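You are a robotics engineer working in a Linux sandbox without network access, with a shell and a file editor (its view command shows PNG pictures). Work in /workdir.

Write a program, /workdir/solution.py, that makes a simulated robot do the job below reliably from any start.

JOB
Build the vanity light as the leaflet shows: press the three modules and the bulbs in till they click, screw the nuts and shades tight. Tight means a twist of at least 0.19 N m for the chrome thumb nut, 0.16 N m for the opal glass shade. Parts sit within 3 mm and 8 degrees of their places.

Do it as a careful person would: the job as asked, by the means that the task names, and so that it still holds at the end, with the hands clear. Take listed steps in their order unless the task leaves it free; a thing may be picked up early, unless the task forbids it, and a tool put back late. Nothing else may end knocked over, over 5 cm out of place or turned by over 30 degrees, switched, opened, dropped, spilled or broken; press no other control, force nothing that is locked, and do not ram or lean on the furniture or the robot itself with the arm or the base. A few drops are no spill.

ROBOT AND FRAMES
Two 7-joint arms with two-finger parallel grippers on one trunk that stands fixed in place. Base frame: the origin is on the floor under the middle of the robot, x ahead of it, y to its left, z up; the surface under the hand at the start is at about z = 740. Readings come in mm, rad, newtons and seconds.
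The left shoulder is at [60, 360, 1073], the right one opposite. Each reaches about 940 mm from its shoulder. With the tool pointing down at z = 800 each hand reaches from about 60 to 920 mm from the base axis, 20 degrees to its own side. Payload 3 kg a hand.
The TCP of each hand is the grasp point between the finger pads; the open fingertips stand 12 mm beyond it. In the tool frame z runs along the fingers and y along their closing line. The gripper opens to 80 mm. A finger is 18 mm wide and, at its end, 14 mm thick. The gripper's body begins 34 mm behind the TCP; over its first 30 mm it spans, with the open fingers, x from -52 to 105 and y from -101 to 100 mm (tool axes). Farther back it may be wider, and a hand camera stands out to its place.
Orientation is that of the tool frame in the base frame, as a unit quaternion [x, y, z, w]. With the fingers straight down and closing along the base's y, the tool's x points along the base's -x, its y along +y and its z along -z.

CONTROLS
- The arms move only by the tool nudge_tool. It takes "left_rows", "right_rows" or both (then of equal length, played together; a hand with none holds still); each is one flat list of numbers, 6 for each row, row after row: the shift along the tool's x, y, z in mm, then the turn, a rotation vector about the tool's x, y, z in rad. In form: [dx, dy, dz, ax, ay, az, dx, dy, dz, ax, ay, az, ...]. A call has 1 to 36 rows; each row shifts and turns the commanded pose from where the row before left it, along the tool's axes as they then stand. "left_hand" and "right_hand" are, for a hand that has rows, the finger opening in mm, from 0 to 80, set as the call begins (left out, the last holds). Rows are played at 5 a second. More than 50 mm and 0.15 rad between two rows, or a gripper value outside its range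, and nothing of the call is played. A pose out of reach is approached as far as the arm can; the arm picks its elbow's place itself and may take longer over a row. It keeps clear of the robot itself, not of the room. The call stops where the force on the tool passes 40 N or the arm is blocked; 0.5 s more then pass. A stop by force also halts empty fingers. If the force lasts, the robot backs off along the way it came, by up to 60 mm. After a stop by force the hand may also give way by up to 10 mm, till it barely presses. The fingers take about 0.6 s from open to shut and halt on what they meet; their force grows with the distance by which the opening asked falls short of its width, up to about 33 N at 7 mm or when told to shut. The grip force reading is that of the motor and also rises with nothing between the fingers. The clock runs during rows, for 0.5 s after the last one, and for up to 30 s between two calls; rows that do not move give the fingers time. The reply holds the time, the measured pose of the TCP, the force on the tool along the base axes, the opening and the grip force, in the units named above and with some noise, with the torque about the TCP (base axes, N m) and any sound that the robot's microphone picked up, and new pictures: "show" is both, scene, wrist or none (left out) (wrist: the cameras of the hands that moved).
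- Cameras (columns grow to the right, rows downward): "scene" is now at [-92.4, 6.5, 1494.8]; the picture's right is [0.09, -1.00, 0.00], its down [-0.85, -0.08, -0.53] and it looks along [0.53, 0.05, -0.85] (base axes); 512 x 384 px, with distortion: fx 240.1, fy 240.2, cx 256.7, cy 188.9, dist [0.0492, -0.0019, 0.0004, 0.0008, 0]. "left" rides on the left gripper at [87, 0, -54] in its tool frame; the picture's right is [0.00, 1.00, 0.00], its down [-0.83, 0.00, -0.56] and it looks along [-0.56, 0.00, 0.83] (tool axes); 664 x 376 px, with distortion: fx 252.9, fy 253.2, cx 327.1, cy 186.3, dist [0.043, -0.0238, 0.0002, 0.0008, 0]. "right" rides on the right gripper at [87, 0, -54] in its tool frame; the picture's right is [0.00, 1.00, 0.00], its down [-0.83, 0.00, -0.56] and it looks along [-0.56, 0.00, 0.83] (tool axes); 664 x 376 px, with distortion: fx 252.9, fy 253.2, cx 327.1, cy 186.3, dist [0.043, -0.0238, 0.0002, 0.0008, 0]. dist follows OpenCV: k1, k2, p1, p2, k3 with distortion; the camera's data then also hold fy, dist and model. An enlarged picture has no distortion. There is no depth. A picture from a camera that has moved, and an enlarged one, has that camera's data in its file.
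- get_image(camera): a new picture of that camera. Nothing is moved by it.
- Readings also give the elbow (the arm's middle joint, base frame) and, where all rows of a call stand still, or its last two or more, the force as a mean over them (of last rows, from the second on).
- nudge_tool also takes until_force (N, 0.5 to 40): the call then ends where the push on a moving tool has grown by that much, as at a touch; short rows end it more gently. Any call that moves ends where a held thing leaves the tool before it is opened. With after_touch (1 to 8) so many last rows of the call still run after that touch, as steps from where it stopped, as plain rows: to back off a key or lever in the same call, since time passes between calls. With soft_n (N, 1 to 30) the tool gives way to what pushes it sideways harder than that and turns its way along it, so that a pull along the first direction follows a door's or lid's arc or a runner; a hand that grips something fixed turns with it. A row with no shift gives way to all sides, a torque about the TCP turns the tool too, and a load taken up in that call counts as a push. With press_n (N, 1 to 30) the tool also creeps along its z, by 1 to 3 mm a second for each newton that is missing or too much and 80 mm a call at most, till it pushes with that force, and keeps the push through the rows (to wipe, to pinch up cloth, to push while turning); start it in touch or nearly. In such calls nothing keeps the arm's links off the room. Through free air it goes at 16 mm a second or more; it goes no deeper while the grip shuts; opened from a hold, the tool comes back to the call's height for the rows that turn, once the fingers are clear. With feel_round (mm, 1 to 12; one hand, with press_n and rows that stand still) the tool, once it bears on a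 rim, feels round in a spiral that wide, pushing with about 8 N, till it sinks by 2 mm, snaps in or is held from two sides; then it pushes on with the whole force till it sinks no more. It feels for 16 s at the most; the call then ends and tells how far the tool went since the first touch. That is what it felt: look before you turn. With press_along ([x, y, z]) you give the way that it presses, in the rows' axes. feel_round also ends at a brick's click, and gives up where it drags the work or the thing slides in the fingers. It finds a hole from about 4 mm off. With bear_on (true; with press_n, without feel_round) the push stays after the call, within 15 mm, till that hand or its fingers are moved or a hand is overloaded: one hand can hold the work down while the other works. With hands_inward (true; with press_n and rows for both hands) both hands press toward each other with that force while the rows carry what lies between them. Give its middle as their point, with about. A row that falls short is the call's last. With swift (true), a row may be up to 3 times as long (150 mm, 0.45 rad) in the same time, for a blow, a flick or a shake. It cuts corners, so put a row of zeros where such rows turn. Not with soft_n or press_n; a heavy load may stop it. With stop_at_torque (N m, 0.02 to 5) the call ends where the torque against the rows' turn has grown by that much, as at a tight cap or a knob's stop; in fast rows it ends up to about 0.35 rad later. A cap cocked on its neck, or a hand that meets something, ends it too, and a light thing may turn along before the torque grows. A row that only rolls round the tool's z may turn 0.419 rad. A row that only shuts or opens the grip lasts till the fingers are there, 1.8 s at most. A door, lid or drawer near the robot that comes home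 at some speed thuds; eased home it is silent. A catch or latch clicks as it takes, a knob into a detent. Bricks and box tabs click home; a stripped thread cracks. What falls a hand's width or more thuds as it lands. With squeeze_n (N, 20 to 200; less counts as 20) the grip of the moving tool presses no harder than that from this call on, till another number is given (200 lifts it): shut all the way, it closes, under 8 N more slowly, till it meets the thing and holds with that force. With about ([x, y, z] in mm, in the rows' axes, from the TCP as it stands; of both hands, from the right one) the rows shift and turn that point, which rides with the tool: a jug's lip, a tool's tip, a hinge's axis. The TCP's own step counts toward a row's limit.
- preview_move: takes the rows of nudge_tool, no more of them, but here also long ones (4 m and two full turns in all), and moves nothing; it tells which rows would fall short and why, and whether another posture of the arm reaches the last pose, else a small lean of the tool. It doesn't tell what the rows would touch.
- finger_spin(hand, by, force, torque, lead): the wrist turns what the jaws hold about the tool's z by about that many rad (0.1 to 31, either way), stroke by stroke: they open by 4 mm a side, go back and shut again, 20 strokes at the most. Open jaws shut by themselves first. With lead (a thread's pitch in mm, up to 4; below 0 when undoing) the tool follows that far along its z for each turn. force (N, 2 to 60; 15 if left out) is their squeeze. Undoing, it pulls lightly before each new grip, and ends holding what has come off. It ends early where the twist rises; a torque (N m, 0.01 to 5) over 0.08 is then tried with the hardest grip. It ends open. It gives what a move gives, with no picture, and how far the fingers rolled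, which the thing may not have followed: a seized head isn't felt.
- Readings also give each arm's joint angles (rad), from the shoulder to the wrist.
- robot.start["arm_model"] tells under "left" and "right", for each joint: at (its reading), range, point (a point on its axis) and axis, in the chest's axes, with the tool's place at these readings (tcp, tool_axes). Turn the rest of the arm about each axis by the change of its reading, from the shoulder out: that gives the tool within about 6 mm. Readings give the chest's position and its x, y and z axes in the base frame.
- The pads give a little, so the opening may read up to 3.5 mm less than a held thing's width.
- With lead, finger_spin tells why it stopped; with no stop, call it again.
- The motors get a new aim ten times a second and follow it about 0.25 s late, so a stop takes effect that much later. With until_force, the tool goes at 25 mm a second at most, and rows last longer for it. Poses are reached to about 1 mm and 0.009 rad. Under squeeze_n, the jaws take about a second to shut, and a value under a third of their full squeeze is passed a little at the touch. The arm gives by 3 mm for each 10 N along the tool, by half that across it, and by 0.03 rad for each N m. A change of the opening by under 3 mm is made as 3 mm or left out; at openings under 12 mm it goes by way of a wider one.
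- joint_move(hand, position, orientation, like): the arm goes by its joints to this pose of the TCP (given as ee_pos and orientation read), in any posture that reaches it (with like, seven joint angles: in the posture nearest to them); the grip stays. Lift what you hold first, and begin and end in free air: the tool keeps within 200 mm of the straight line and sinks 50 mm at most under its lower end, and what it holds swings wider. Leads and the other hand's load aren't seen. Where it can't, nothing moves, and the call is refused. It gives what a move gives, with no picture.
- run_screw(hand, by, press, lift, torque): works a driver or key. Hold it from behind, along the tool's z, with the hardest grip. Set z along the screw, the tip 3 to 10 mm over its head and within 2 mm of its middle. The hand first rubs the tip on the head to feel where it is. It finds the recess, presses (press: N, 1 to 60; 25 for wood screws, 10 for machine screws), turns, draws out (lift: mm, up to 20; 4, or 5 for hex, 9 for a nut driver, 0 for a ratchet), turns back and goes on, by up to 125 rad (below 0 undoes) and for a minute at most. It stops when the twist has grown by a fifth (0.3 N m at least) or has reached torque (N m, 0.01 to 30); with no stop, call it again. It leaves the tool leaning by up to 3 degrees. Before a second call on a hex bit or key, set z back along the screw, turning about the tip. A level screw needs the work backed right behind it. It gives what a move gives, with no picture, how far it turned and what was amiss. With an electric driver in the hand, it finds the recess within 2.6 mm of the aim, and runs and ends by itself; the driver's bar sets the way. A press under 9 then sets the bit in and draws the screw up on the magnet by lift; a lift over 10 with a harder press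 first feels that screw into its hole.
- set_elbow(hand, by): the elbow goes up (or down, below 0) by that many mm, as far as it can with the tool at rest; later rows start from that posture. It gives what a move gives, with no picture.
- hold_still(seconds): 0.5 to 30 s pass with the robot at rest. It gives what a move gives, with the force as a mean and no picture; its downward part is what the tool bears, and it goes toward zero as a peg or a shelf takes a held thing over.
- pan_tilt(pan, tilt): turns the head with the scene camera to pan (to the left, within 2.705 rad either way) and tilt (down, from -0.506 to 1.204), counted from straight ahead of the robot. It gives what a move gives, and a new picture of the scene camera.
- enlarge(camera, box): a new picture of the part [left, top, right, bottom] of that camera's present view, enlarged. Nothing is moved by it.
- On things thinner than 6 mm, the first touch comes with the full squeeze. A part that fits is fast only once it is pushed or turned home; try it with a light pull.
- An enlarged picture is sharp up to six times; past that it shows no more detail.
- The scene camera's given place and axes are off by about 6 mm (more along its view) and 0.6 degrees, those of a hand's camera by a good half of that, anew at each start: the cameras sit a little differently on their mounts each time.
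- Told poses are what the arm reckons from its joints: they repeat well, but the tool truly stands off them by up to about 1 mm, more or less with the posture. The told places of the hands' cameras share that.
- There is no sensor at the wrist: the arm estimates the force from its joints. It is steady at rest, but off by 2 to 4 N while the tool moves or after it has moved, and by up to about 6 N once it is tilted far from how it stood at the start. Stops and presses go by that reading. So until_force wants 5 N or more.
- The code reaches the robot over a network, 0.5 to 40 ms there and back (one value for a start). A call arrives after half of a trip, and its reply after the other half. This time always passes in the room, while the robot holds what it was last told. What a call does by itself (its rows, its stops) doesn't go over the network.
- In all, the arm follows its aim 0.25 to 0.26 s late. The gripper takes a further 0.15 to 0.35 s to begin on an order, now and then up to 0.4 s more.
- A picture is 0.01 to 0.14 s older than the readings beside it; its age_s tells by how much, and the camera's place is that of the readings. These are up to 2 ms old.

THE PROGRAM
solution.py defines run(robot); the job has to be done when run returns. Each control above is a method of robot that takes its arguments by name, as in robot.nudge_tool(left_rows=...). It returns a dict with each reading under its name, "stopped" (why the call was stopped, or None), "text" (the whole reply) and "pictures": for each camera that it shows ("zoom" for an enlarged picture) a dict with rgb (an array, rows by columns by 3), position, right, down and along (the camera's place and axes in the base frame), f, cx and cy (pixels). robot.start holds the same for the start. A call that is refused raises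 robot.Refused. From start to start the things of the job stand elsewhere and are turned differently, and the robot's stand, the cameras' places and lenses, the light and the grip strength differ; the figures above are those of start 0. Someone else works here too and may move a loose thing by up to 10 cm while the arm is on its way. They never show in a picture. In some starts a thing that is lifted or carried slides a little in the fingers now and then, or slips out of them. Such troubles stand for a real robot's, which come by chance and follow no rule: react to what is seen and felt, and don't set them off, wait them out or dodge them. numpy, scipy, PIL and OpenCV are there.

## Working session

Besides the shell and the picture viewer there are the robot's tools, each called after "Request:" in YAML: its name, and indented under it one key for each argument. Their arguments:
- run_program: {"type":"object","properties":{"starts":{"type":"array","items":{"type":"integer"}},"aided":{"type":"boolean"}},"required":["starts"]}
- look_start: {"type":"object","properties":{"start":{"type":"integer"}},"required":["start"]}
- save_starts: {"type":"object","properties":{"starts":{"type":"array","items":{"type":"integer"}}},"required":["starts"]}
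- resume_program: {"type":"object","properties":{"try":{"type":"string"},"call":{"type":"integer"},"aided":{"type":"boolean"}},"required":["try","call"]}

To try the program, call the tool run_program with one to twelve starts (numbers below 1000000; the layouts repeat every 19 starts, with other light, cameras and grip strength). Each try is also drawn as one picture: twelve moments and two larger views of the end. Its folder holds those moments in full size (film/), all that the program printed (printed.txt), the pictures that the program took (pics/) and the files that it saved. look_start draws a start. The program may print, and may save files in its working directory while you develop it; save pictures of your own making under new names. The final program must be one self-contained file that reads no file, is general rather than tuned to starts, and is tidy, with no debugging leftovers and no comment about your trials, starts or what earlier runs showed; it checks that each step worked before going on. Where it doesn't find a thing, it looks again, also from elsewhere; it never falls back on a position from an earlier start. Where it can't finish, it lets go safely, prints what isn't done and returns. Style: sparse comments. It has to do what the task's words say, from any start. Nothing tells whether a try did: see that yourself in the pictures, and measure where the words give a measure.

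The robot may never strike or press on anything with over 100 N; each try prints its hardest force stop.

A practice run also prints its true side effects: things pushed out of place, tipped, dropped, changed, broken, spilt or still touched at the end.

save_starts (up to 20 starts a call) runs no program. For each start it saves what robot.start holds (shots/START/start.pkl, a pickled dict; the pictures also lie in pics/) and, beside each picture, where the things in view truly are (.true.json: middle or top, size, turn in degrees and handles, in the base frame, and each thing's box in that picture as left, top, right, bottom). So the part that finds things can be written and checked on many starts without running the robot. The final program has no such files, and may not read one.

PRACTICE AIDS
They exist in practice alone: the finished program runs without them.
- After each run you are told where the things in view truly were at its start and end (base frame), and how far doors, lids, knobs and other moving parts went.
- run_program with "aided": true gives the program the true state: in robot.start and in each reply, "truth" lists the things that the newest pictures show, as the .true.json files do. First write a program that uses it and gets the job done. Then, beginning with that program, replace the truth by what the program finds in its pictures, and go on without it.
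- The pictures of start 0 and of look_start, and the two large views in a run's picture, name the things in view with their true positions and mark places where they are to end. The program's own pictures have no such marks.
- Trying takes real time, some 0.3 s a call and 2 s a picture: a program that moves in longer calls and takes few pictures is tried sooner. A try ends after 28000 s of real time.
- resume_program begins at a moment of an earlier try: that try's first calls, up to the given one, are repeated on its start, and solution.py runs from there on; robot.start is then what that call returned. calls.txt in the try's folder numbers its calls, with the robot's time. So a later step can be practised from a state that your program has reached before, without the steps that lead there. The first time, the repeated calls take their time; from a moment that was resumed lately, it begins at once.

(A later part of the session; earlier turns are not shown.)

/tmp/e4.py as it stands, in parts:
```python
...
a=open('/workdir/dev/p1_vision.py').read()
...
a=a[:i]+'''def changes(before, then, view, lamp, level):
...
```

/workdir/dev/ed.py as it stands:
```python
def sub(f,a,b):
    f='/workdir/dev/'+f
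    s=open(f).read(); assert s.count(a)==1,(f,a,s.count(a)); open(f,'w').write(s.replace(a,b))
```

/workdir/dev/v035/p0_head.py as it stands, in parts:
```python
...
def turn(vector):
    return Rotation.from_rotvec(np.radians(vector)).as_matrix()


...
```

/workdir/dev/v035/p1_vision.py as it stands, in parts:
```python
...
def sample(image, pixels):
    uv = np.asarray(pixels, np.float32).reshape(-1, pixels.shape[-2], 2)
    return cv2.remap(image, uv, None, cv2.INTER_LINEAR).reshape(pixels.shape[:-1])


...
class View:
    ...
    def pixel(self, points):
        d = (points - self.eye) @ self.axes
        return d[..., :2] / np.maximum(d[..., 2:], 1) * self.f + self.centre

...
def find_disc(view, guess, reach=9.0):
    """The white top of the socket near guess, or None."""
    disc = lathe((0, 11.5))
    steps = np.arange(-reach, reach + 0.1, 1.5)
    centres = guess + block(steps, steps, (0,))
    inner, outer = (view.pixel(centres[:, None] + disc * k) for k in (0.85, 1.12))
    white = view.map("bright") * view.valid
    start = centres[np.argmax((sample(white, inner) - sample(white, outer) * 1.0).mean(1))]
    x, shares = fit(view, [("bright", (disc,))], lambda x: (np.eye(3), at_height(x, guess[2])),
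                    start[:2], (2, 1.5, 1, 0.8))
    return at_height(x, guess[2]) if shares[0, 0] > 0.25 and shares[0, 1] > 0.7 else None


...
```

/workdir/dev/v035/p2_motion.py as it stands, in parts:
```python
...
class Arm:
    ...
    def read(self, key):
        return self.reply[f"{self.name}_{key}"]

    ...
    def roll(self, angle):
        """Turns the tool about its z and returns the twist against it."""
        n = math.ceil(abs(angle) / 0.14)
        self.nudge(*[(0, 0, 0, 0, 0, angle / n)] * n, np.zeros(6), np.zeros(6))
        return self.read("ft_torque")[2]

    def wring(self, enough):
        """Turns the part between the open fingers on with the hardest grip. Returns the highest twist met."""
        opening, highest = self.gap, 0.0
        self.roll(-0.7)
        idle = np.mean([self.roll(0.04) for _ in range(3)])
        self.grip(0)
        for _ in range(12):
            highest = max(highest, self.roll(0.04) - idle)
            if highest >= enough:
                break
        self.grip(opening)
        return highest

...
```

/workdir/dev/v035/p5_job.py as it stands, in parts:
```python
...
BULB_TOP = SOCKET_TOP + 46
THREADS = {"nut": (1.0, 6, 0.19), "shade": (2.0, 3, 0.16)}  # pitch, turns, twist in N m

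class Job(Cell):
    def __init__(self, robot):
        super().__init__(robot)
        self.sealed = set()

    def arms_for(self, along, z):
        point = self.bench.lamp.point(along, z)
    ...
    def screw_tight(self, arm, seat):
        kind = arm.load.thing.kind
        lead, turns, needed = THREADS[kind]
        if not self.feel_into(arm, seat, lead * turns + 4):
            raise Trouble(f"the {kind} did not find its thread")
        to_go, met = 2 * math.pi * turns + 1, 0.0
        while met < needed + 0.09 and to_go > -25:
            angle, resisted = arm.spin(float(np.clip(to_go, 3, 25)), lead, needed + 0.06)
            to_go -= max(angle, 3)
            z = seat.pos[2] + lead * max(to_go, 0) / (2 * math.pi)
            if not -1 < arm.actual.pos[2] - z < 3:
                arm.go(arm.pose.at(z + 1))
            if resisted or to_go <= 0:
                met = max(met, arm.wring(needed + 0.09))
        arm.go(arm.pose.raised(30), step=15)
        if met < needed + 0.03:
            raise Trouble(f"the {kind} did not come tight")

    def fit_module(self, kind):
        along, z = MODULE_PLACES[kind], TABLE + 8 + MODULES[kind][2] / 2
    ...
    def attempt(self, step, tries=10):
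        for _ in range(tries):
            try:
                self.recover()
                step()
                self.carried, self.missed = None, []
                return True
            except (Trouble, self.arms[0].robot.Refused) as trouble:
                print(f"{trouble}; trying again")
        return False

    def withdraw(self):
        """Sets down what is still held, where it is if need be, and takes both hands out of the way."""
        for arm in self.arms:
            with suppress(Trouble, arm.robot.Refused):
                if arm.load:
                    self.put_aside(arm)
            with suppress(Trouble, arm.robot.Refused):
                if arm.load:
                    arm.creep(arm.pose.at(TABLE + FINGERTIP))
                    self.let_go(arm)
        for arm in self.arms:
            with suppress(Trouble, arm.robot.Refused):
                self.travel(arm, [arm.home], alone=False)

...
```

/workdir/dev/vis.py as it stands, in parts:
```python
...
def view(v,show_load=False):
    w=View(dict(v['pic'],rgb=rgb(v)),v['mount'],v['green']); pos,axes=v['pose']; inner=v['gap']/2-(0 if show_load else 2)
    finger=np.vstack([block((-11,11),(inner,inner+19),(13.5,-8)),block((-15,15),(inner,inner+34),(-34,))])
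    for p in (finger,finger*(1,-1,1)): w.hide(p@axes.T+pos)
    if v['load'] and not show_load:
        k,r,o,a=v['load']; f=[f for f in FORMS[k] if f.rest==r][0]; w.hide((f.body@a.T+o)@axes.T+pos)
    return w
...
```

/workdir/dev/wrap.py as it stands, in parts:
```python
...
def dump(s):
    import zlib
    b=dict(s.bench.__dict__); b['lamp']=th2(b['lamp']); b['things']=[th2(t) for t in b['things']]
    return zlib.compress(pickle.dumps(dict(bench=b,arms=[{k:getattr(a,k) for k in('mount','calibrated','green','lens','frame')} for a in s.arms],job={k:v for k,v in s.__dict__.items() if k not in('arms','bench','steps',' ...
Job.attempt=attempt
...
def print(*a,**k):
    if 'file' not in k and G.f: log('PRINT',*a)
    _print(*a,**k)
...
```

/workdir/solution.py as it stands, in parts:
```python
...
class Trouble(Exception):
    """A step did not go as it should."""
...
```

```bash
cd /workdir/dev; ./L 035_start65 | tail -120 | cut -c1-170
```

```text
[451 t1042] probe -0.1 [([-148, 0, 37], 0), ([1, 0, 37], 0), ([152, -2, 37], 0)]
[451 t1042] ===== fit_bulb(-150.0,) cpu 38
[457 t1051] sight right bulb side [ 569.9 -205.8  748.3] yaw -161.4 sc 0.89 err [-1.1  0.2  0.3] -0.4
[457 t1051] plan right [ 562.3 -208.4  754.1] y19 t0 open 32.6 room 16 ease 47 -> None
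[464 t1060] lamp [613.2  64.4] 89.12 true ([615.0, 65.0, 768.0], -91.0)
[473 t1074] picked bulb gap 15.6 36.5 offset [-8.1  0.   5.9]
[478 t1079]   inhand bulb err [ 0.4  0.1 -0.4] tilt 126 yaw -0.1 
[478 t1079] measure_bulb [-7.7  0.   4.8] 1.49 -0.33 0.91
[500 t1115]   inhand bulb err [-1.7 -0.2  0.8] tilt 1 yaw 19.1 
[500 t1115] touch left bulb off [-0.2 -0.2  6.2] dyaw -359.59 yaw 268
[501 t1123] feel [-2.6, -1.5, -0.1] it sank and bears again, or is held from two sides []
[502 t1130] feel [2.0, -0.3, 0.0] it sank and bears again, or is held from two sides []
[516 t1140] press False [610.5 -91.7 839.4] []
[517 t1145] feel [-2.8, 0.8, 0.8] it sank and bears again, or is held from two sides []
[532 t1156] press False [608.6 -94.9 838.7] []
[532 t1156] PRINT the bulb did not click; trying again
[547 t1182] sight right bulb side [ 742.8 -128.   748.3] yaw 173.5 sc 0.88 err [-0.2 -0.   0.3] -0.5
[547 t1182] plan right [ 734.9 -127.1  754.1] y354 t0 open 32.6 room 2 ease 72 -> None
[555 t1192] lamp [613.5  64.1] 89.17 true ([615.0, 65.0, 768.0], -91.0)
[564 t1207] picked bulb gap 15.6 37.3 offset [-8.4  0.   5.9]
[569 t1212]   inhand bulb err [-0.4 -0.1 -0.3] tilt 127 yaw -6.2 
[569 t1212] measure_bulb [-7.9  0.   5.1] 1.75 -3.84 0.97
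[591 t1249]   inhand bulb err [-0.8 -0.6  0.1] tilt 0 yaw 4.2 
[591 t1249] touch left bulb off [-0.1  0.2 -0.1] dyaw -360.23 yaw 265
[600 t1256] press True [611.5 -86.5 833.3] ['snap']
[602 t1259] ===== fit_bulb(0.0,) cpu 41
[608 t1267] sight right bulb side [ 557.8 -228.8  748.3] yaw -0.9 sc 0.81 err [-1.2  0.2  0.3] 87.1
[608 t1267] plan right [ 565.8 -229.   754.1] y179 t0 open 32.6 room 24 ease 46 -> None
[615 t1276] lamp [614.2  63.9] 89.16 true ([615.0, 65.0, 768.0], -91.0)
[625 t1293] PRINT the bulb slipped out of the fingers; trying again
[632 t1304] stray NONE | true [([-149, 0, 72], 0)]
[652 t1327] survey sha[493 404]0.83; sha[744 213]0.82; sha[670 379]0.76; bul[ 616 -400]0.90; bul[ 561 -229]0.80
[655 t1336] sight right bulb side [ 563.3 -229.4  748.3] yaw -0.8 sc 0.77 err [-0.7 -0.4  0.3] 87.2
[655 t1336] plan right [ 571.3 -229.5  754.1] y179 t0 open 32.6 room 16 ease 48 -> None
[663 t1346] lamp [614.3  64. ] 89.16 true ([615.0, 65.0, 768.0], -91.0)
[673 t1362] picked bulb gap 15.7 37.0 offset [-8.1  0.   5.7]
[679 t1372]   inhand bulb err [-1.2  0.5 -0.7] tilt 127 yaw -42.9 
[679 t1372] measure_bulb [-7.   0.   5.1] 1.34 -28.81 0.91
[701 t1409]   inhand bulb err [-1.8 -0.6  0.3] tilt 0 yaw 28.7 
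[701 t1409] touch left bulb off [ 0.3 -0.2 -0.3] dyaw -359.92 yaw 240
[710 t1415] press True [614.7  64.3 833.7] ['snap']
[712 t1419] ===== fit_bulb(150.0,) cpu 47
[721 t1430] sight right bulb side [ 617.  -400.   748.3] yaw -23.9 sc 0.87 err [-1.  -0.   0.3] 0.1
[721 t1430] plan right [ 624.3 -403.2  754.1] y156 t0 open 32.6 room 10 ease 60 -> None
[729 t1441] lamp [615.   64.1] 89.14 true ([615.0, 65.0, 768.0], -91.0)
[739 t1457] picked bulb gap 15.5 37.2 offset [-8.1  0.   5.7]
[746 t1467]   inhand bulb err [-0.5  0.3  0.1] tilt 126 yaw -1.8 
[746 t1467] measure_bulb [-7.   0.   4.7] 0.89 -1.91 0.9
[768 t1505]   inhand bulb err [-1.4 -0.1  0.3] tilt 0 yaw 1.6 
[768 t1505] touch left bulb off [ 0.5 -0.6 -0.4] dyaw -359.99 yaw 267
[777 t1512] press True [618.2 213.4 832.6] ['snap']
[779 t1515] ===== fit_shade(-150.0,) cpu 48
[783 t1522] sight left shade side [744.3 213.5 767. ] yaw 61.3 sc 0.80 err [-0.7 -0.5  0. ] 0.3
[783 t1522] PRINT shove shade side [744.3 213.5 767. ] yaw 61.3 sc 0.80 err [-0.7 -0.5  0. ] 0.3
[783 t1522] PRINT there was no room to grip the shade; trying again
[787 t1528] sight left shade side [669.9 379.9 767. ] yaw 138.4 sc 0.89 err [-0.1 -1.1  0. ] 0.4
[787 t1528] plan left [669.9 379.9 774. ] y318 t0 open 70.0 room 24 ease 81 -> [670. 370. 774.] y348 t0
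[792 t1532] lamp [614.4  64.2] 89.16 true ([615.0, 65.0, 768.0], -91.0)
[799 t1544] picked shade gap 53.3 37.2 offset [-0.   0.   7.2]
[809 t1560] sight left shade side [667.8 365.7 767. ] yaw 168.7 sc 0.86 err [-1.2 -1.3  0. ] -89.3
[809 t1560] plan left [689.4 361.4 774. ] y169 t20 open 70.0 room 24 ease 50 -> [664.7 374.6 804.5] y139 t-70
[814 t1565] lamp [614.3  64.3] 89.16 true ([615.0, 65.0, 768.0], -91.0)
[821 t1579] picked shade gap 53.3 36.7 offset [-18.7   0.   14.3]
[836 t1603] sight left shade flat [670.5 368.2 782.5] yaw -1.2 sc 0.96 err [-0.5 -0.8  0.5] 0.0
[836 t1603] plan left [670.5 368.2 815. ] y-1 t0 open 70.0 room 24 ease 92 -> None
[841 t1607] lamp [613.4  64.3] 89.2 true ([615.0, 65.0, 768.0], -91.0)
[848 t1617] picked shade gap 53.3 36.4 offset [ 0.5  0.  32.5]
[855 t1630]   inhand shade err [ 0.5 -0.1 -0.6] tilt 0 yaw -31.0 
[855 t1630] touch left shade off [0.2 0.6 6.6] dyaw -0.23 yaw -1
[856 t1703] spin (19.076, True) [611.6 -85.2 859.9] rose to the torque asked for None
[864 t1714] wring 0.3 [611.3 -85.5 860.1] None
[869 t1721] probe 0.6 
[869 t1721] ===== fit_shade(0.0,) cpu 51
[873 t1726] sight left shade side [492.7 403.5 767. ] yaw 109.7 sc 0.84 err [-0.3 -0.5  0. ] 0.7
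[873 t1726] plan left [492.7 403.5 774. ] y290 t0 open 70.0 room 24 ease 26 -> [520. 400. 774.] y350 t0
[878 t1731] lamp [614.4  63.3] 89.13 true ([615.0, 65.0, 768.0], -91.0)
[885 t1743] picked shade gap 53.3 36.7 offset [-0.3  0.   7.1]
[895 t1759] sight left shade side [519.  402.9 767. ] yaw 170.2 sc 0.86 err [-1.  -1.1  0. ] -89.8
[895 t1759] plan left [540.7 399.1 774. ] y170 t20 open 70.0 room 24 ease 47 -> [514.6 404.5 804.5] y140 t-70
[900 t1764] lamp [614.3  63.4] 89.13 true ([615.0, 65.0, 768.0], -91.0)
[907 t1778] picked shade gap 53.0 36.5 offset [-18.6   0.   13.9]
[920 t1800] sight left shade flat [520.9 399.4 782.5] yaw -2.2 sc 0.95 err [-0.1 -1.6  0.5] 0.0
[920 t1800] plan left [520.9 399.4 815. ] y-2 t0 open 70.0 room 24 ease 51 -> None
[925 t1804] lamp [614.4  63.4] 89.14 true ([615.0, 65.0, 768.0], -91.0)
[932 t1814] picked shade gap 53.8 36.9 offset [ 0.1  0.  32.4]
[933 t1816] PRINT the shade slipped out of the fingers; trying again
[937 t1820] stray NONE | true [([-148, 0, 83], 0)]
[957 t1842] survey sha[741 207]0.83
[963 t1854] sight left shade side [744.2 213.8 767. ] yaw 61.3 sc 0.82 err [-0.8 -0.2  0. ] 0.3
[970 t1874] PRINT shove shade side [741.3 343.7 767. ] yaw 61.3 sc 0.82 err [-9.7  0.7  1. ] -77.7
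[970 t1874] PRINT there was no room to grip the shade; trying again
[974 t1879] sight left shade side [750.8 342.4 767. ] yaw 49.4 sc 0.91 err [-0.2 -0.6  1. ] -89.6
[974 t1879] plan left [736.5 325.7 774. ] y49 t10 open 70.0 room 24 ease 81 -> [757.9 345.9 805.6] y109 t-78
[981 t1888] lamp [614.4  63.4] 89.14 true ([615.0, 65.0, 768.0], -91.0)
[988 t1898] picked shade gap 52.6 36.5 offset [-20.6   0.   10.9]
[1003 t1921] sight left shade flat [760.3 340.4 782.5] yaw -1.7 sc 0.87 err [-0.7 -0.6  0.5] 0.0
[1003 t1921] plan left [760.3 340.4 815. ] y-2 t0 open 70.0 room 24 ease 85 -> None
[1010 t1929] lamp [614.3  63.4] 89.13 true ([615.0, 65.0, 768.0], -91.0)
[1017 t1940] picked shade gap 53.0 37.5 offset [-0.8  0.  32.6]
[1024 t1953]   inhand shade err [ 0.3  0.3 -0.6] tilt 0 yaw -79.1 
[1024 t1953] touch left shade off [0.4 0.9 6.6] dyaw -0.05 yaw -1
[1025 t2027] spin (19.059, True) [614.2  64.2 859.4] rose to the torque asked for None
[1032 t2037] wring 0.31 [614.3  64.5 859.1] None
[1037 t2044] probe 0.5 
[1037 t2044] ===== fit_shade(150.0,) cpu 61
[1045 t2052] sight left shade side [544.5 470.2 767. ] yaw -108.2 sc 0.81 err [-0.5 -1.8  0. ] -89.2
[1045 t2052] plan left [551.4 491.1 774. ] y-108 t20 open 70.0 room 24 ease 112 -> [547.8 453.3 804.5] y-108 t-70
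[1050 t2057] lamp [614.6  62.8] 89.13 true ([615.0, 65.0, 768.0], -92.0)
[1057 t2070] picked shade gap 52.7 37.5 offset [-18.6   0.   13.6]
[1071 t2091] sight left shade flat [549.6 460.3 782.5] yaw -2.0 sc 0.91 err [-0.4 -0.7  0.5] 0.0
[1071 t2091] plan left [549.6 460.3 815. ] y-2 t0 open 70.0 room 24 ease 60 -> None
[1076 t2096] lamp [615.3  63.1] 89.13 true ([615.0, 65.0, 768.0], -92.0)
[1083 t2106] picked shade gap 53.6 36.4 offset [ 0.3  0.  32.4]
[1090 t2118]   inhand shade err [ 0.5 -0.1 -1. ] tilt 0 yaw -49.0 
[1090 t2118] touch left shade off [-0.1  1.   7. ] dyaw -0.16 yaw -1
[1091 t2190] spin (19.024, True) [618.4 214.1 859.3] rose to the torque asked for None
[1098 t2200] wring 0.56 [618.3 214.  859.2] None
[1103 t2207] probe 0.5 
[1109 t2214] PRINT the vanity light is built
[1109 t2214] END cpu 64
```

```bash
cd /workdir/runs; for d in 035_start*; do echo -n "$d: "; grep -E "\] (wring|spin)" $d/log.txt | awk '{ if ($3=="wring") printf "w%s ", $4; else printf "s%s%s ", substr($4,2,4), substr($5,1,1)}'; echo; done; grep -h -o "'heard': [^}]*" 03*_start*/log.txt | sort | uniq -c | sort -rn | head; ls 035_start65; cat 035_start65/printed.txt | head -20
```

```text
035_start47: s17.2F s15.7F s5.70F s3.00F w0.3 s19.8F s15.7F s3.08F s3.00F w0.31 s19.0T w0.54 s18.6T w0.45 s19.0T w0.27 
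035_start48: s17.4F s15.7F s5.53F s3.00F w0.15 s3.00F w0.34 s17.1F s15.7F s5.88F s3.00F w0.29 s17.6F s1.1,T w0.29 s19.0T w0.27 s19.0T w0.65 
035_start49: s20.0F s15.7F s3.00F w0.3 s17.2F s15.7F s5.70F s3.00F w0.32 s17.8F s1.1,T w0.28 s19.0T w0.56 s19.0T w0.37 
035_start50: s20.2F s15.7F s3.00F w0.26 s3.00F w0.45 s16.9F s15.7F s6.05F s0.80T w0.27 s1.25T w0.47 s19.1T w0.46 s18.7T w0.69 s19.0T w0.47 
035_start51: s17.4F s15.7F s5.53F s3.00F w0.34 s16.9F s15.7F s6.05F s3.00F w0.29 s18.7T w0.47 s18.7T w0.56 s19.0T w0.52 
035_start52: s20.2F s15.8F s3.00F w0.23 s3.00F w0.33 s20.2F s15.7F s3.00F w0.22 s3.00F w0.37 s18.7T w0.28 s18.7T w0.45 s19.0T w0.51 
035_start53: s17.4F s15.7F s5.53F s3.00F w0.21 s1.92T w0.39 s20.0F s15.7F s3.00F w0.32 s18.7T w0.96 s19.1T w0.34 s19.0T w0.36 
035_start54: s17.6F s15.7F s5.35F s3.00F w0.39 s20.2F s15.8F s3.00F w0.31 s19.0T w0.46 s19.0T w0.55 s18.7T w0.48 
035_start55: s20.2F s15.7F s3.00F w0.2 s3.00F w0.33 s16.9F s15.7F s6.05F s3.00F w0.37 s18.7T w0.38 s19.0T w0.31 s19.0T w0.3 
035_start56: s20.2F s15.7F s3.00F w0.26 s3.00F w0.36 s16.7F s15.7F s6.23F s3.00F w0.29 s19.1T w0.52 s19.0T w0.57 s19.0T w0.4 
035_start57: s20.2F s15.7F s2.16T w0.38 s20.0F s15.7F s1.44T w0.28 s18.7T w0.55 s18.7T w0.57 s19.0T w0.86 
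035_start65: s17.2F s15.7F s5.70F s3.00F w0.36 s16.7F s15.7F s6.23F s3.00F w0.23 s3.00F w0.33 s19.0T w0.3 s19.0T w0.31 s19.0T w0.56 
     72 'heard': 'snap'
      1 'heard': 'thud'
calls.txt
film
film.png
log.txt
pics
printed.txt
solution.py
state_0.pkl
state_1037.pkl
state_177.pkl
state_212.pkl
state_244.pkl
state_287.pkl
state_351.pkl
state_385.pkl
state_418.pkl
state_451.pkl
state_602.pkl
state_712.pkl
state_779.pkl
state_869.pkl
state_98.pkl
views.pkl
the bulb did not click; trying again
the bulb slipped out of the fingers; trying again
there was no room to grip the shade; trying again
the shade slipped out of the fingers; trying again
there was no room to grip the shade; trying again
the vanity light is built
```

```bash
cd /workdir/runs; for d in 035_start*; do echo -n "$d: "; grep -E "\] (probe)" $d/log.txt | awk '{printf "%s ", $4}'; echo; done;  for d in 035_start*; do echo -n "$d: "; grep -E "\] (touch)" $d/log.txt | sed -E 's/.*touch (left|right) ([a-z]+) off \[([^]]*)\].*/\2 \3/' | awk '{printf "%s:%s ", substr($1,1,2), $4}'; echo; done; for d in 035_start*; do echo -n "$d: "; grep -cE "\] feel" $d/log.txt; done
```

```text
035_start47: 0.9 0.7 0.7 0.4 0.4 0.1 0.4 0.3 0.7 0.7 0.9 
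035_start48: 0.8 0.7 0.3 0.2 0.2 0.0 -0.4 -0.3 0.5 -0.1 0.3 
035_start49: 0.7 0.6 0.2 -0.1 0.2 0.0 0.1 -0.2 0.5 0.7 0.8 
035_start50: 0.7 0.2 0.3 0.2 0.5 0.4 -0.3 -0.3 0.9 0.9 0.8 
035_start51: 0.7 0.7 0.3 0.3 0.5 0.0 0.5 0.3 0.9 0.7 0.7 
035_start52: 0.8 0.9 0.5 0.3 0.3 -0.1 0.4 0.1 1.0 1.0 0.8 
035_start53: 1.1 1.2 0.6 0.5 0.8 0.8 0.6 0.4 1.2 1.1 1.1 
035_start54: 0.8 0.7 0.3 0.0 0.1 0.0 0.4 0.3 1.1 1.0 0.9 
035_start55: 1.0 0.8 0.6 0.4 0.8 0.4 0.2 0.3 1.0 0.8 0.9 
035_start56: 0.9 0.7 0.6 0.2 0.4 0.4 0.6 0.3 1.1 0.8 1.0 
035_start57: 0.7 0.9 0.2 0.2 0.6 0.6 0.7 0.3 0.9 0.9 0.9 
035_start65: 0.8 0.5 -0.1 -0.1 0.1 0.0 0.1 -0.1 0.6 0.5 0.5 
035_start47: di:0.8 fu:0.9 te:1. co:9.4 nu:6. nu:5.9 ri:0.3 ri:-0.1 ri:0.1 bu:0.1 bu:4.5 bu:6.5 sh:6.5 sh:13.8 sh:6.4 
035_start48: di:1.2 fu:0.9 te:0.7 co:7.8 nu:5.8 nu:6.1 ri:0.1 ri:-0.5 ri:-1. bu:0.4 bu:-0.6 bu:4.5 sh:6.5 sh:6.3 sh:6.3 
035_start49: di:0.7 fu:3.7 te:4.2 co:-0.4 nu:13.8 nu:6.1 ri:0.1 ri:-0.3 ri:0.5 bu:2.5 bu:-0.5 bu:-0.4 sh:5.9 sh:6.7 sh:6.8 
035_start50: di:0.8 fu:0.9 te:3.4 co:7.9 nu:5.9 nu:5.6 ri:0.5 ri:-0.4 ri:-0.7 bu:3.6 bu:5. bu:5.2 sh:6.5 sh:6.6 sh:6.6 
035_start51: di:1.2 fu:0.7 te:3.3 co:-0.2 nu:5.9 nu:13.7 ri:0.5 ri:0.8 ri:0.2 bu:-1. bu:-0.8 bu:5.1 sh:6.1 sh:7.4 sh:6.6 
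035_start52: di:3.6 fu:3.7 te:0.7 co:7.8 nu:5.9 nu:5.5 ri:-0.3 ri:0.2 ri:0.2 bu:-0.8 bu:-1.1 bu:-0.5 sh:6.1 sh:6.6 sh:6.9 
035_start53: di:1. fu:3.3 te:3.7 co:13.4 nu:4.6 nu:5.6 ri:0.8 ri:1.1 ri:0.3 bu:-1.8 bu:4.5 bu:4.9 sh:6.5 sh:8.2 sh:6.6 
035_start54: di:0.9 fu:0.9 te:4.3 co:13.9 nu:6. nu:6.1 ri:1. ri:0.1 ri:0.3 bu:-1.2 bu:3.6 bu:1.5 sh:6.8 sh:6.6 sh:6.7 
035_start55: di:3.7 fu:5.3 te:4.4 co:7.6 nu:6. nu:5.9 ri:0.8 ri:0.6 ri:2.1 bu:-0.4 bu:0.9 bu:0.3 sh:6.3 sh:6.9 sh:6.7 
035_start56: di:1. fu:0.7 te:0.9 co:7.9 nu:13.3 nu:6. ri:0.2 ri:0.7 ri:0.5 bu:5. bu:6.5 bu:4.1 sh:6.9 sh:6.7 sh:6.3 
035_start57: di:1.1 fu:4.2 te:3.6 co:0.7 nu:6.4 nu:6.1 ri:0. ri:-0.1 ri:0.7 bu:1.6 bu:-0.3 bu:0.2 sh:6.5 sh:6.8 sh:6.5 
035_start65: di:0.7 fu:3.1 te:0.8 co:7.9 nu:6. nu:5.8 ri:-0.2 ri:-0.4 ri:-0.3 bu:6.2 bu:-0.1 bu:-0.3 bu:-0.4 sh:6.6 sh:6.6 sh:7. 
035_start47: 4
035_start48: 2
035_start49: 3
035_start50: 4
035_start51: 3
035_start52: 3
035_start53: 5
035_start54: 2
035_start55: 5
035_start56: 5
035_start57: 2
035_start65: 5
```

```bash
cd /workdir/runs; grep -n -B14 "wring 0.96" 035_start53/log.txt | cut -c1-200; grep -n "" 035_start53/calls.txt | sed -n 1,6p | cut -c1-300
```

```text
890-[832 t1593]   . l nudge_ [544.1, -128.0, 879.9] F [0.3, -1.6, 1.2] g 53.6 30.9 q [ 0.8  0.6  0.   1.6 -0.   0.9  0.8] {'until_force': 7.0}  
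891-[833 t1594]   . l nudge_ [543.3, -128.0, 877.0] F [-1.2, -0.7, 0.4] g 53.6 31.1 q [ 0.8  0.6  0.   1.6 -0.   0.8  0.8] {'until_force': 7.0}  
892-[834 t1596]   . l nudge_ [544.6, -127.5, 866.1] F [-0.2, -0.9, 3.0] g 53.6 30.7 q [ 0.8  0.7  0.   1.6 -0.   0.8  0.8] {'until_force': 7.0} ommanded pose now lies on the row's line, as far along a
893-[834 t1596]   inhand shade err [-1.5  0.5 -0.5] tilt 0 yaw -73.4 
894-[834 t1596] touch left shade off [0.7 0.6 6.5] dyaw 0.1 yaw -2
895-[835 t1669]   . l finger [544.2, -127.4, 860.9] F [0.7, -0.6, 2.3] g 67.7 0.0 q [ 0.4  0.7  0.5  1.6 -0.4  0.9 -1.4] {'by': 19.84955592153876, 'force': 20, 'torque': 0.22, 'lead': 2.0} the twist a
896-[835 t1669] spin (18.71, True) [ 544.2 -127.4  860.9] the twist at the wrist rose to the torque asked for None
897-[836 t1671]   . l nudge_ [544.0, -127.1, 861.0] F [-0.6, -2.2, 0.9] g 67.7 0.2 q [ 0.5  0.7  0.3  1.6 -0.3  0.8 -0.7]   
898-[837 t1672]   . l nudge_ [544.0, -127.2, 861.0] F [-0.8, -0.6, -0.3] g 67.7 0.0 q [ 0.5  0.7  0.3  1.6 -0.3  0.8 -0.8]   
899-[838 t1674]   . l nudge_ [544.1, -127.1, 860.6] F [-0.6, -1.1, 1.0] g 67.7 0.0 q [ 0.5  0.7  0.4  1.6 -0.3  0.8 -0.8]   
900-[839 t1675]   . l nudge_ [544.0, -127.2, 860.8] F [-0.7, -0.2, 1.3] g 67.7 0.1 q [ 0.5  0.7  0.4  1.6 -0.3  0.8 -0.8]   
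901-[840 t1676]   . l nudge_ [543.8, -127.2, 860.8] F [-0.4, -0.9, 1.3] g 52.9 31.0 q [ 0.5  0.7  0.4  1.6 -0.3  0.8 -0.8] {'left_hand': 0.0}  
902-[841 t1677]   . l nudge_ [543.8, -127.2, 860.8] F [-0.8, -1.9, 1.9] g 52.9 31.0 q [ 0.5  0.7  0.4  1.6 -0.3  0.8 -0.8]   
903-[842 t1679]   . l nudge_ [543.8, -127.2, 860.8] F [-2.0, 0.8, 0.9] g 68.1 0.0 q [ 0.5  0.7  0.4  1.6 -0.3  0.8 -0.9] {'left_hand': 67.7}  
904:[842 t1679] wring 0.96 [ 543.8 -127.2  860.8] None
1:1 2.7 s joint_move
2:2 4.4 s nudge_tool
3:3 5.7 s joint_move
4:4 6.6 s nudge_tool
5:5 6.7 s enlarge
6:6 8.9 s joint_move
```

```bash
cd /workdir/dev; cat ed.py; python3 - <<'E'
import ast,re,collections
src=''.join(open(f).read() for f in ('p0_head.py','p1_vision.py','p2_motion.py','p3_bench.py','p4_cell.py','p5_job.py'))
t=ast.parse(src)
defs=set()
for n in ast.walk(t):
    if isinstance(n,(ast.FunctionDef,ast.ClassDef)): defs.add(n.name)
    if isinstance(n,ast.Name) and isinstance(n.ctx,ast.Store): defs.add(n.id)
    if isinstance(n,ast.Attribute) and isinstance(n.ctx,ast.Store): defs.add(n.attr)
    if isinstance(n,ast.alias): defs.add(n.asname or n.name)
    if isinstance(n,ast.arg): defs.add(n.arg)
loads=collections.Counter()
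for n in ast.walk(t):
    if isinstance(n,ast.Name) and isinstance(n.ctx,ast.Load): loads[n.id]+=1
    if isinstance(n,ast.Attribute) and isinstance(n.ctx,ast.Load): loads[n.attr]+=1
print([d for d in defs if not loads[d]])
# per-function unused locals / args
for f in ast.walk(t):
    if isinstance(f,ast.FunctionDef):
        st={n.id for n in ast.walk(f) if isinstance(n,ast.Name) and isinstance(n.ctx,ast.Store)}|{a.arg for a in f.args.args}
        ld={n.id for n in ast.walk(f) if isinstance(n,ast.Name) and isinstance(n.ctx,ast.Load)}
        u=st-ld-{'_','self','cls'}
        if u: print(f.name,u)
for i,l in enumerate(src.splitlines(),1):
    if len(l)>120: print(i,len(l),l)
E
```

```text
def sub(f,a,b):
    f='/workdir/dev/'+f
    s=open(f).read(); assert s.count(a)==1,(f,a,s.count(a)); open(f,'w').write(s.replace(a,b))
['run', '_']
535 121     return min(range(0, 360, 5), key=lambda yaw: sample(view.light, view.pixel(face @ turn([0, 0, yaw]).T + top)).mean())
```

```bash
cd /workdir/dev; python3 - <<'E'
from ed import sub
sub('p1_vision.py',"""    return min(range(0, 360, 5), key=lambda yaw: sample(view.light, view.pixel(face @ turn([0, 0, yaw]).T + top)).mean())
""","""    return min(range(0, 360, 5),
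               key=lambda yaw: sample(view.light, view.pixel(face @ turn([0, 0, yaw]).T + top)).mean())
""")
sub('p1_vision.py',"sample(white, outer) * 1.0","sample(white, outer)")
sub('p2_motion.py','''    def wring(self, enough):''','''    def wring(self, enough, step):''')
sub('p2_motion.py','''self.roll(0.04) for _ in range(3)''','''self.roll(step) for _ in range(3)''')
sub('p2_motion.py','''self.roll(0.04) - idle''','''self.roll(step) - idle''')
sub('p5_job.py','''THREADS = {"nut": (1.0, 6, 0.19), "shade": (2.0, 3, 0.16)}  # pitch, turns, twist in N m''',
'''THREADS = {"nut": (1.0, 6, 0.19, 0.04), "shade": (2.0, 3, 0.16, 0.015)}  # pitch, turns, N m, last steps in rad''')
sub('p5_job.py','lead, turns, needed = THREADS[kind]','lead, turns, needed, step = THREADS[kind]')
sub('p5_job.py','arm.wring(needed + 0.09)','arm.wring(needed + 0.09, step)')
sub('p5_job.py','''        self.sealed = set()
''','''        self.sealed = set()
        self.mishaps = Trouble, robot.Refused, ValueError, cv2.error
''')
sub('p5_job.py','except (Trouble, self.arms[0].robot.Refused) as trouble:','except self.mishaps as trouble:')
s=open('p5_job.py').read().replace('suppress(Trouble, arm.robot.Refused)','suppress(*self.mishaps)'); open('p5_job.py','w').write(s)
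E
sed -i "s/if k not in('arms','bench','steps','reference','missed')/if k not in('arms','bench','steps','reference','missed','mishaps')/" wrap.py
tail -c 120 p0_head.py | cat -A | tail -4; head -3 p1_vision.py | cat -A; ./build.py final; sed -n 50,66p ../solution.py; grep -n -B3 -A2 "^# ---" ../solution.py
```

```text
$
def ramp(value, low, high):$
    return np.clip((value - low) / (high - low), 0, 1)$
$
# ---------------------------------------------------------------- shapes$
$
def block(xs, ys, zs):$
1723 lines


def at_height(point, z):
    return np.array([point[0], point[1], z], float)


def ramp(value, low, high):
    return np.clip((value - low) / (high - low), 0, 1)

# ---------------------------------------------------------------- shapes

def block(xs, ys, zs):
    return np.array([(x, y, z) for x in xs for y in ys for z in zs], float)


def solid(xs, ys, zs, pitch=14.0):
    return block(*(np.linspace(a, b, math.ceil(abs(b - a) / pitch) + 1) for a, b in (xs, ys, zs)))
56-def ramp(value, low, high):
57-    return np.clip((value - low) / (high - low), 0, 1)
58-
59:# ---------------------------------------------------------------- shapes
60-
61-def block(xs, ys, zs):
--
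170-        return bool(np.all(local[:2] < np.array(self.form.size[:2]) / 2 + margin))
171-
172-
173:# ---------------------------------------------------------------- pictures
174-
175-CELL = 2.0
--
566-    return max((thing for thing in found if thing.score > 0.3), key=lambda thing: thing.score, default=None)
567-
568-
569:# ---------------------------------------------------------------- arms
570-
571-CAMERA = np.array([87.0, 0.0, -54.0])
--
864-        return view
865-
866-
867:# ---------------------------------------------------------------- the table
868-
869-MARGINS = (2, 4, 6, 10, 16, 24)
--
1037-        return [place for _, place in sorted(places, key=lambda entry: entry[0])]
1038-
1039-
1040:# ---------------------------------------------------------------- looking, picking, putting down
1041-
1042-STATIONS = {"left": ((600, 320, -10, 100), (320, 320, -20, 45)),
--
1464-        return True
1465-
1466-
1467:# ---------------------------------------------------------------- the job
1468-
1469-RING_TOP = COVER_TOP + 8
```

```bash
cd /workdir/dev; python3 - <<'E'
from ed import sub
sub('p5_job.py','''            raise Trouble(f"the {kind} did not come tight")
''','''            raise Trouble(f"the {kind} did not come tight")
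        print(f"{kind} tightened to {met:.2f} N m")
''')
s=open('p1_vision.py').read(); open('p1_vision.py','w').write("\n"+s)
E
./build.py final; grep -n -B3 -A2 "^# --.*shapes" ../solution.py
```

```text
1725 lines
57-    return np.clip((value - low) / (high - low), 0, 1)
58-
59-
60:# ---------------------------------------------------------------- shapes
61-
62-def block(xs, ys, zs):
```

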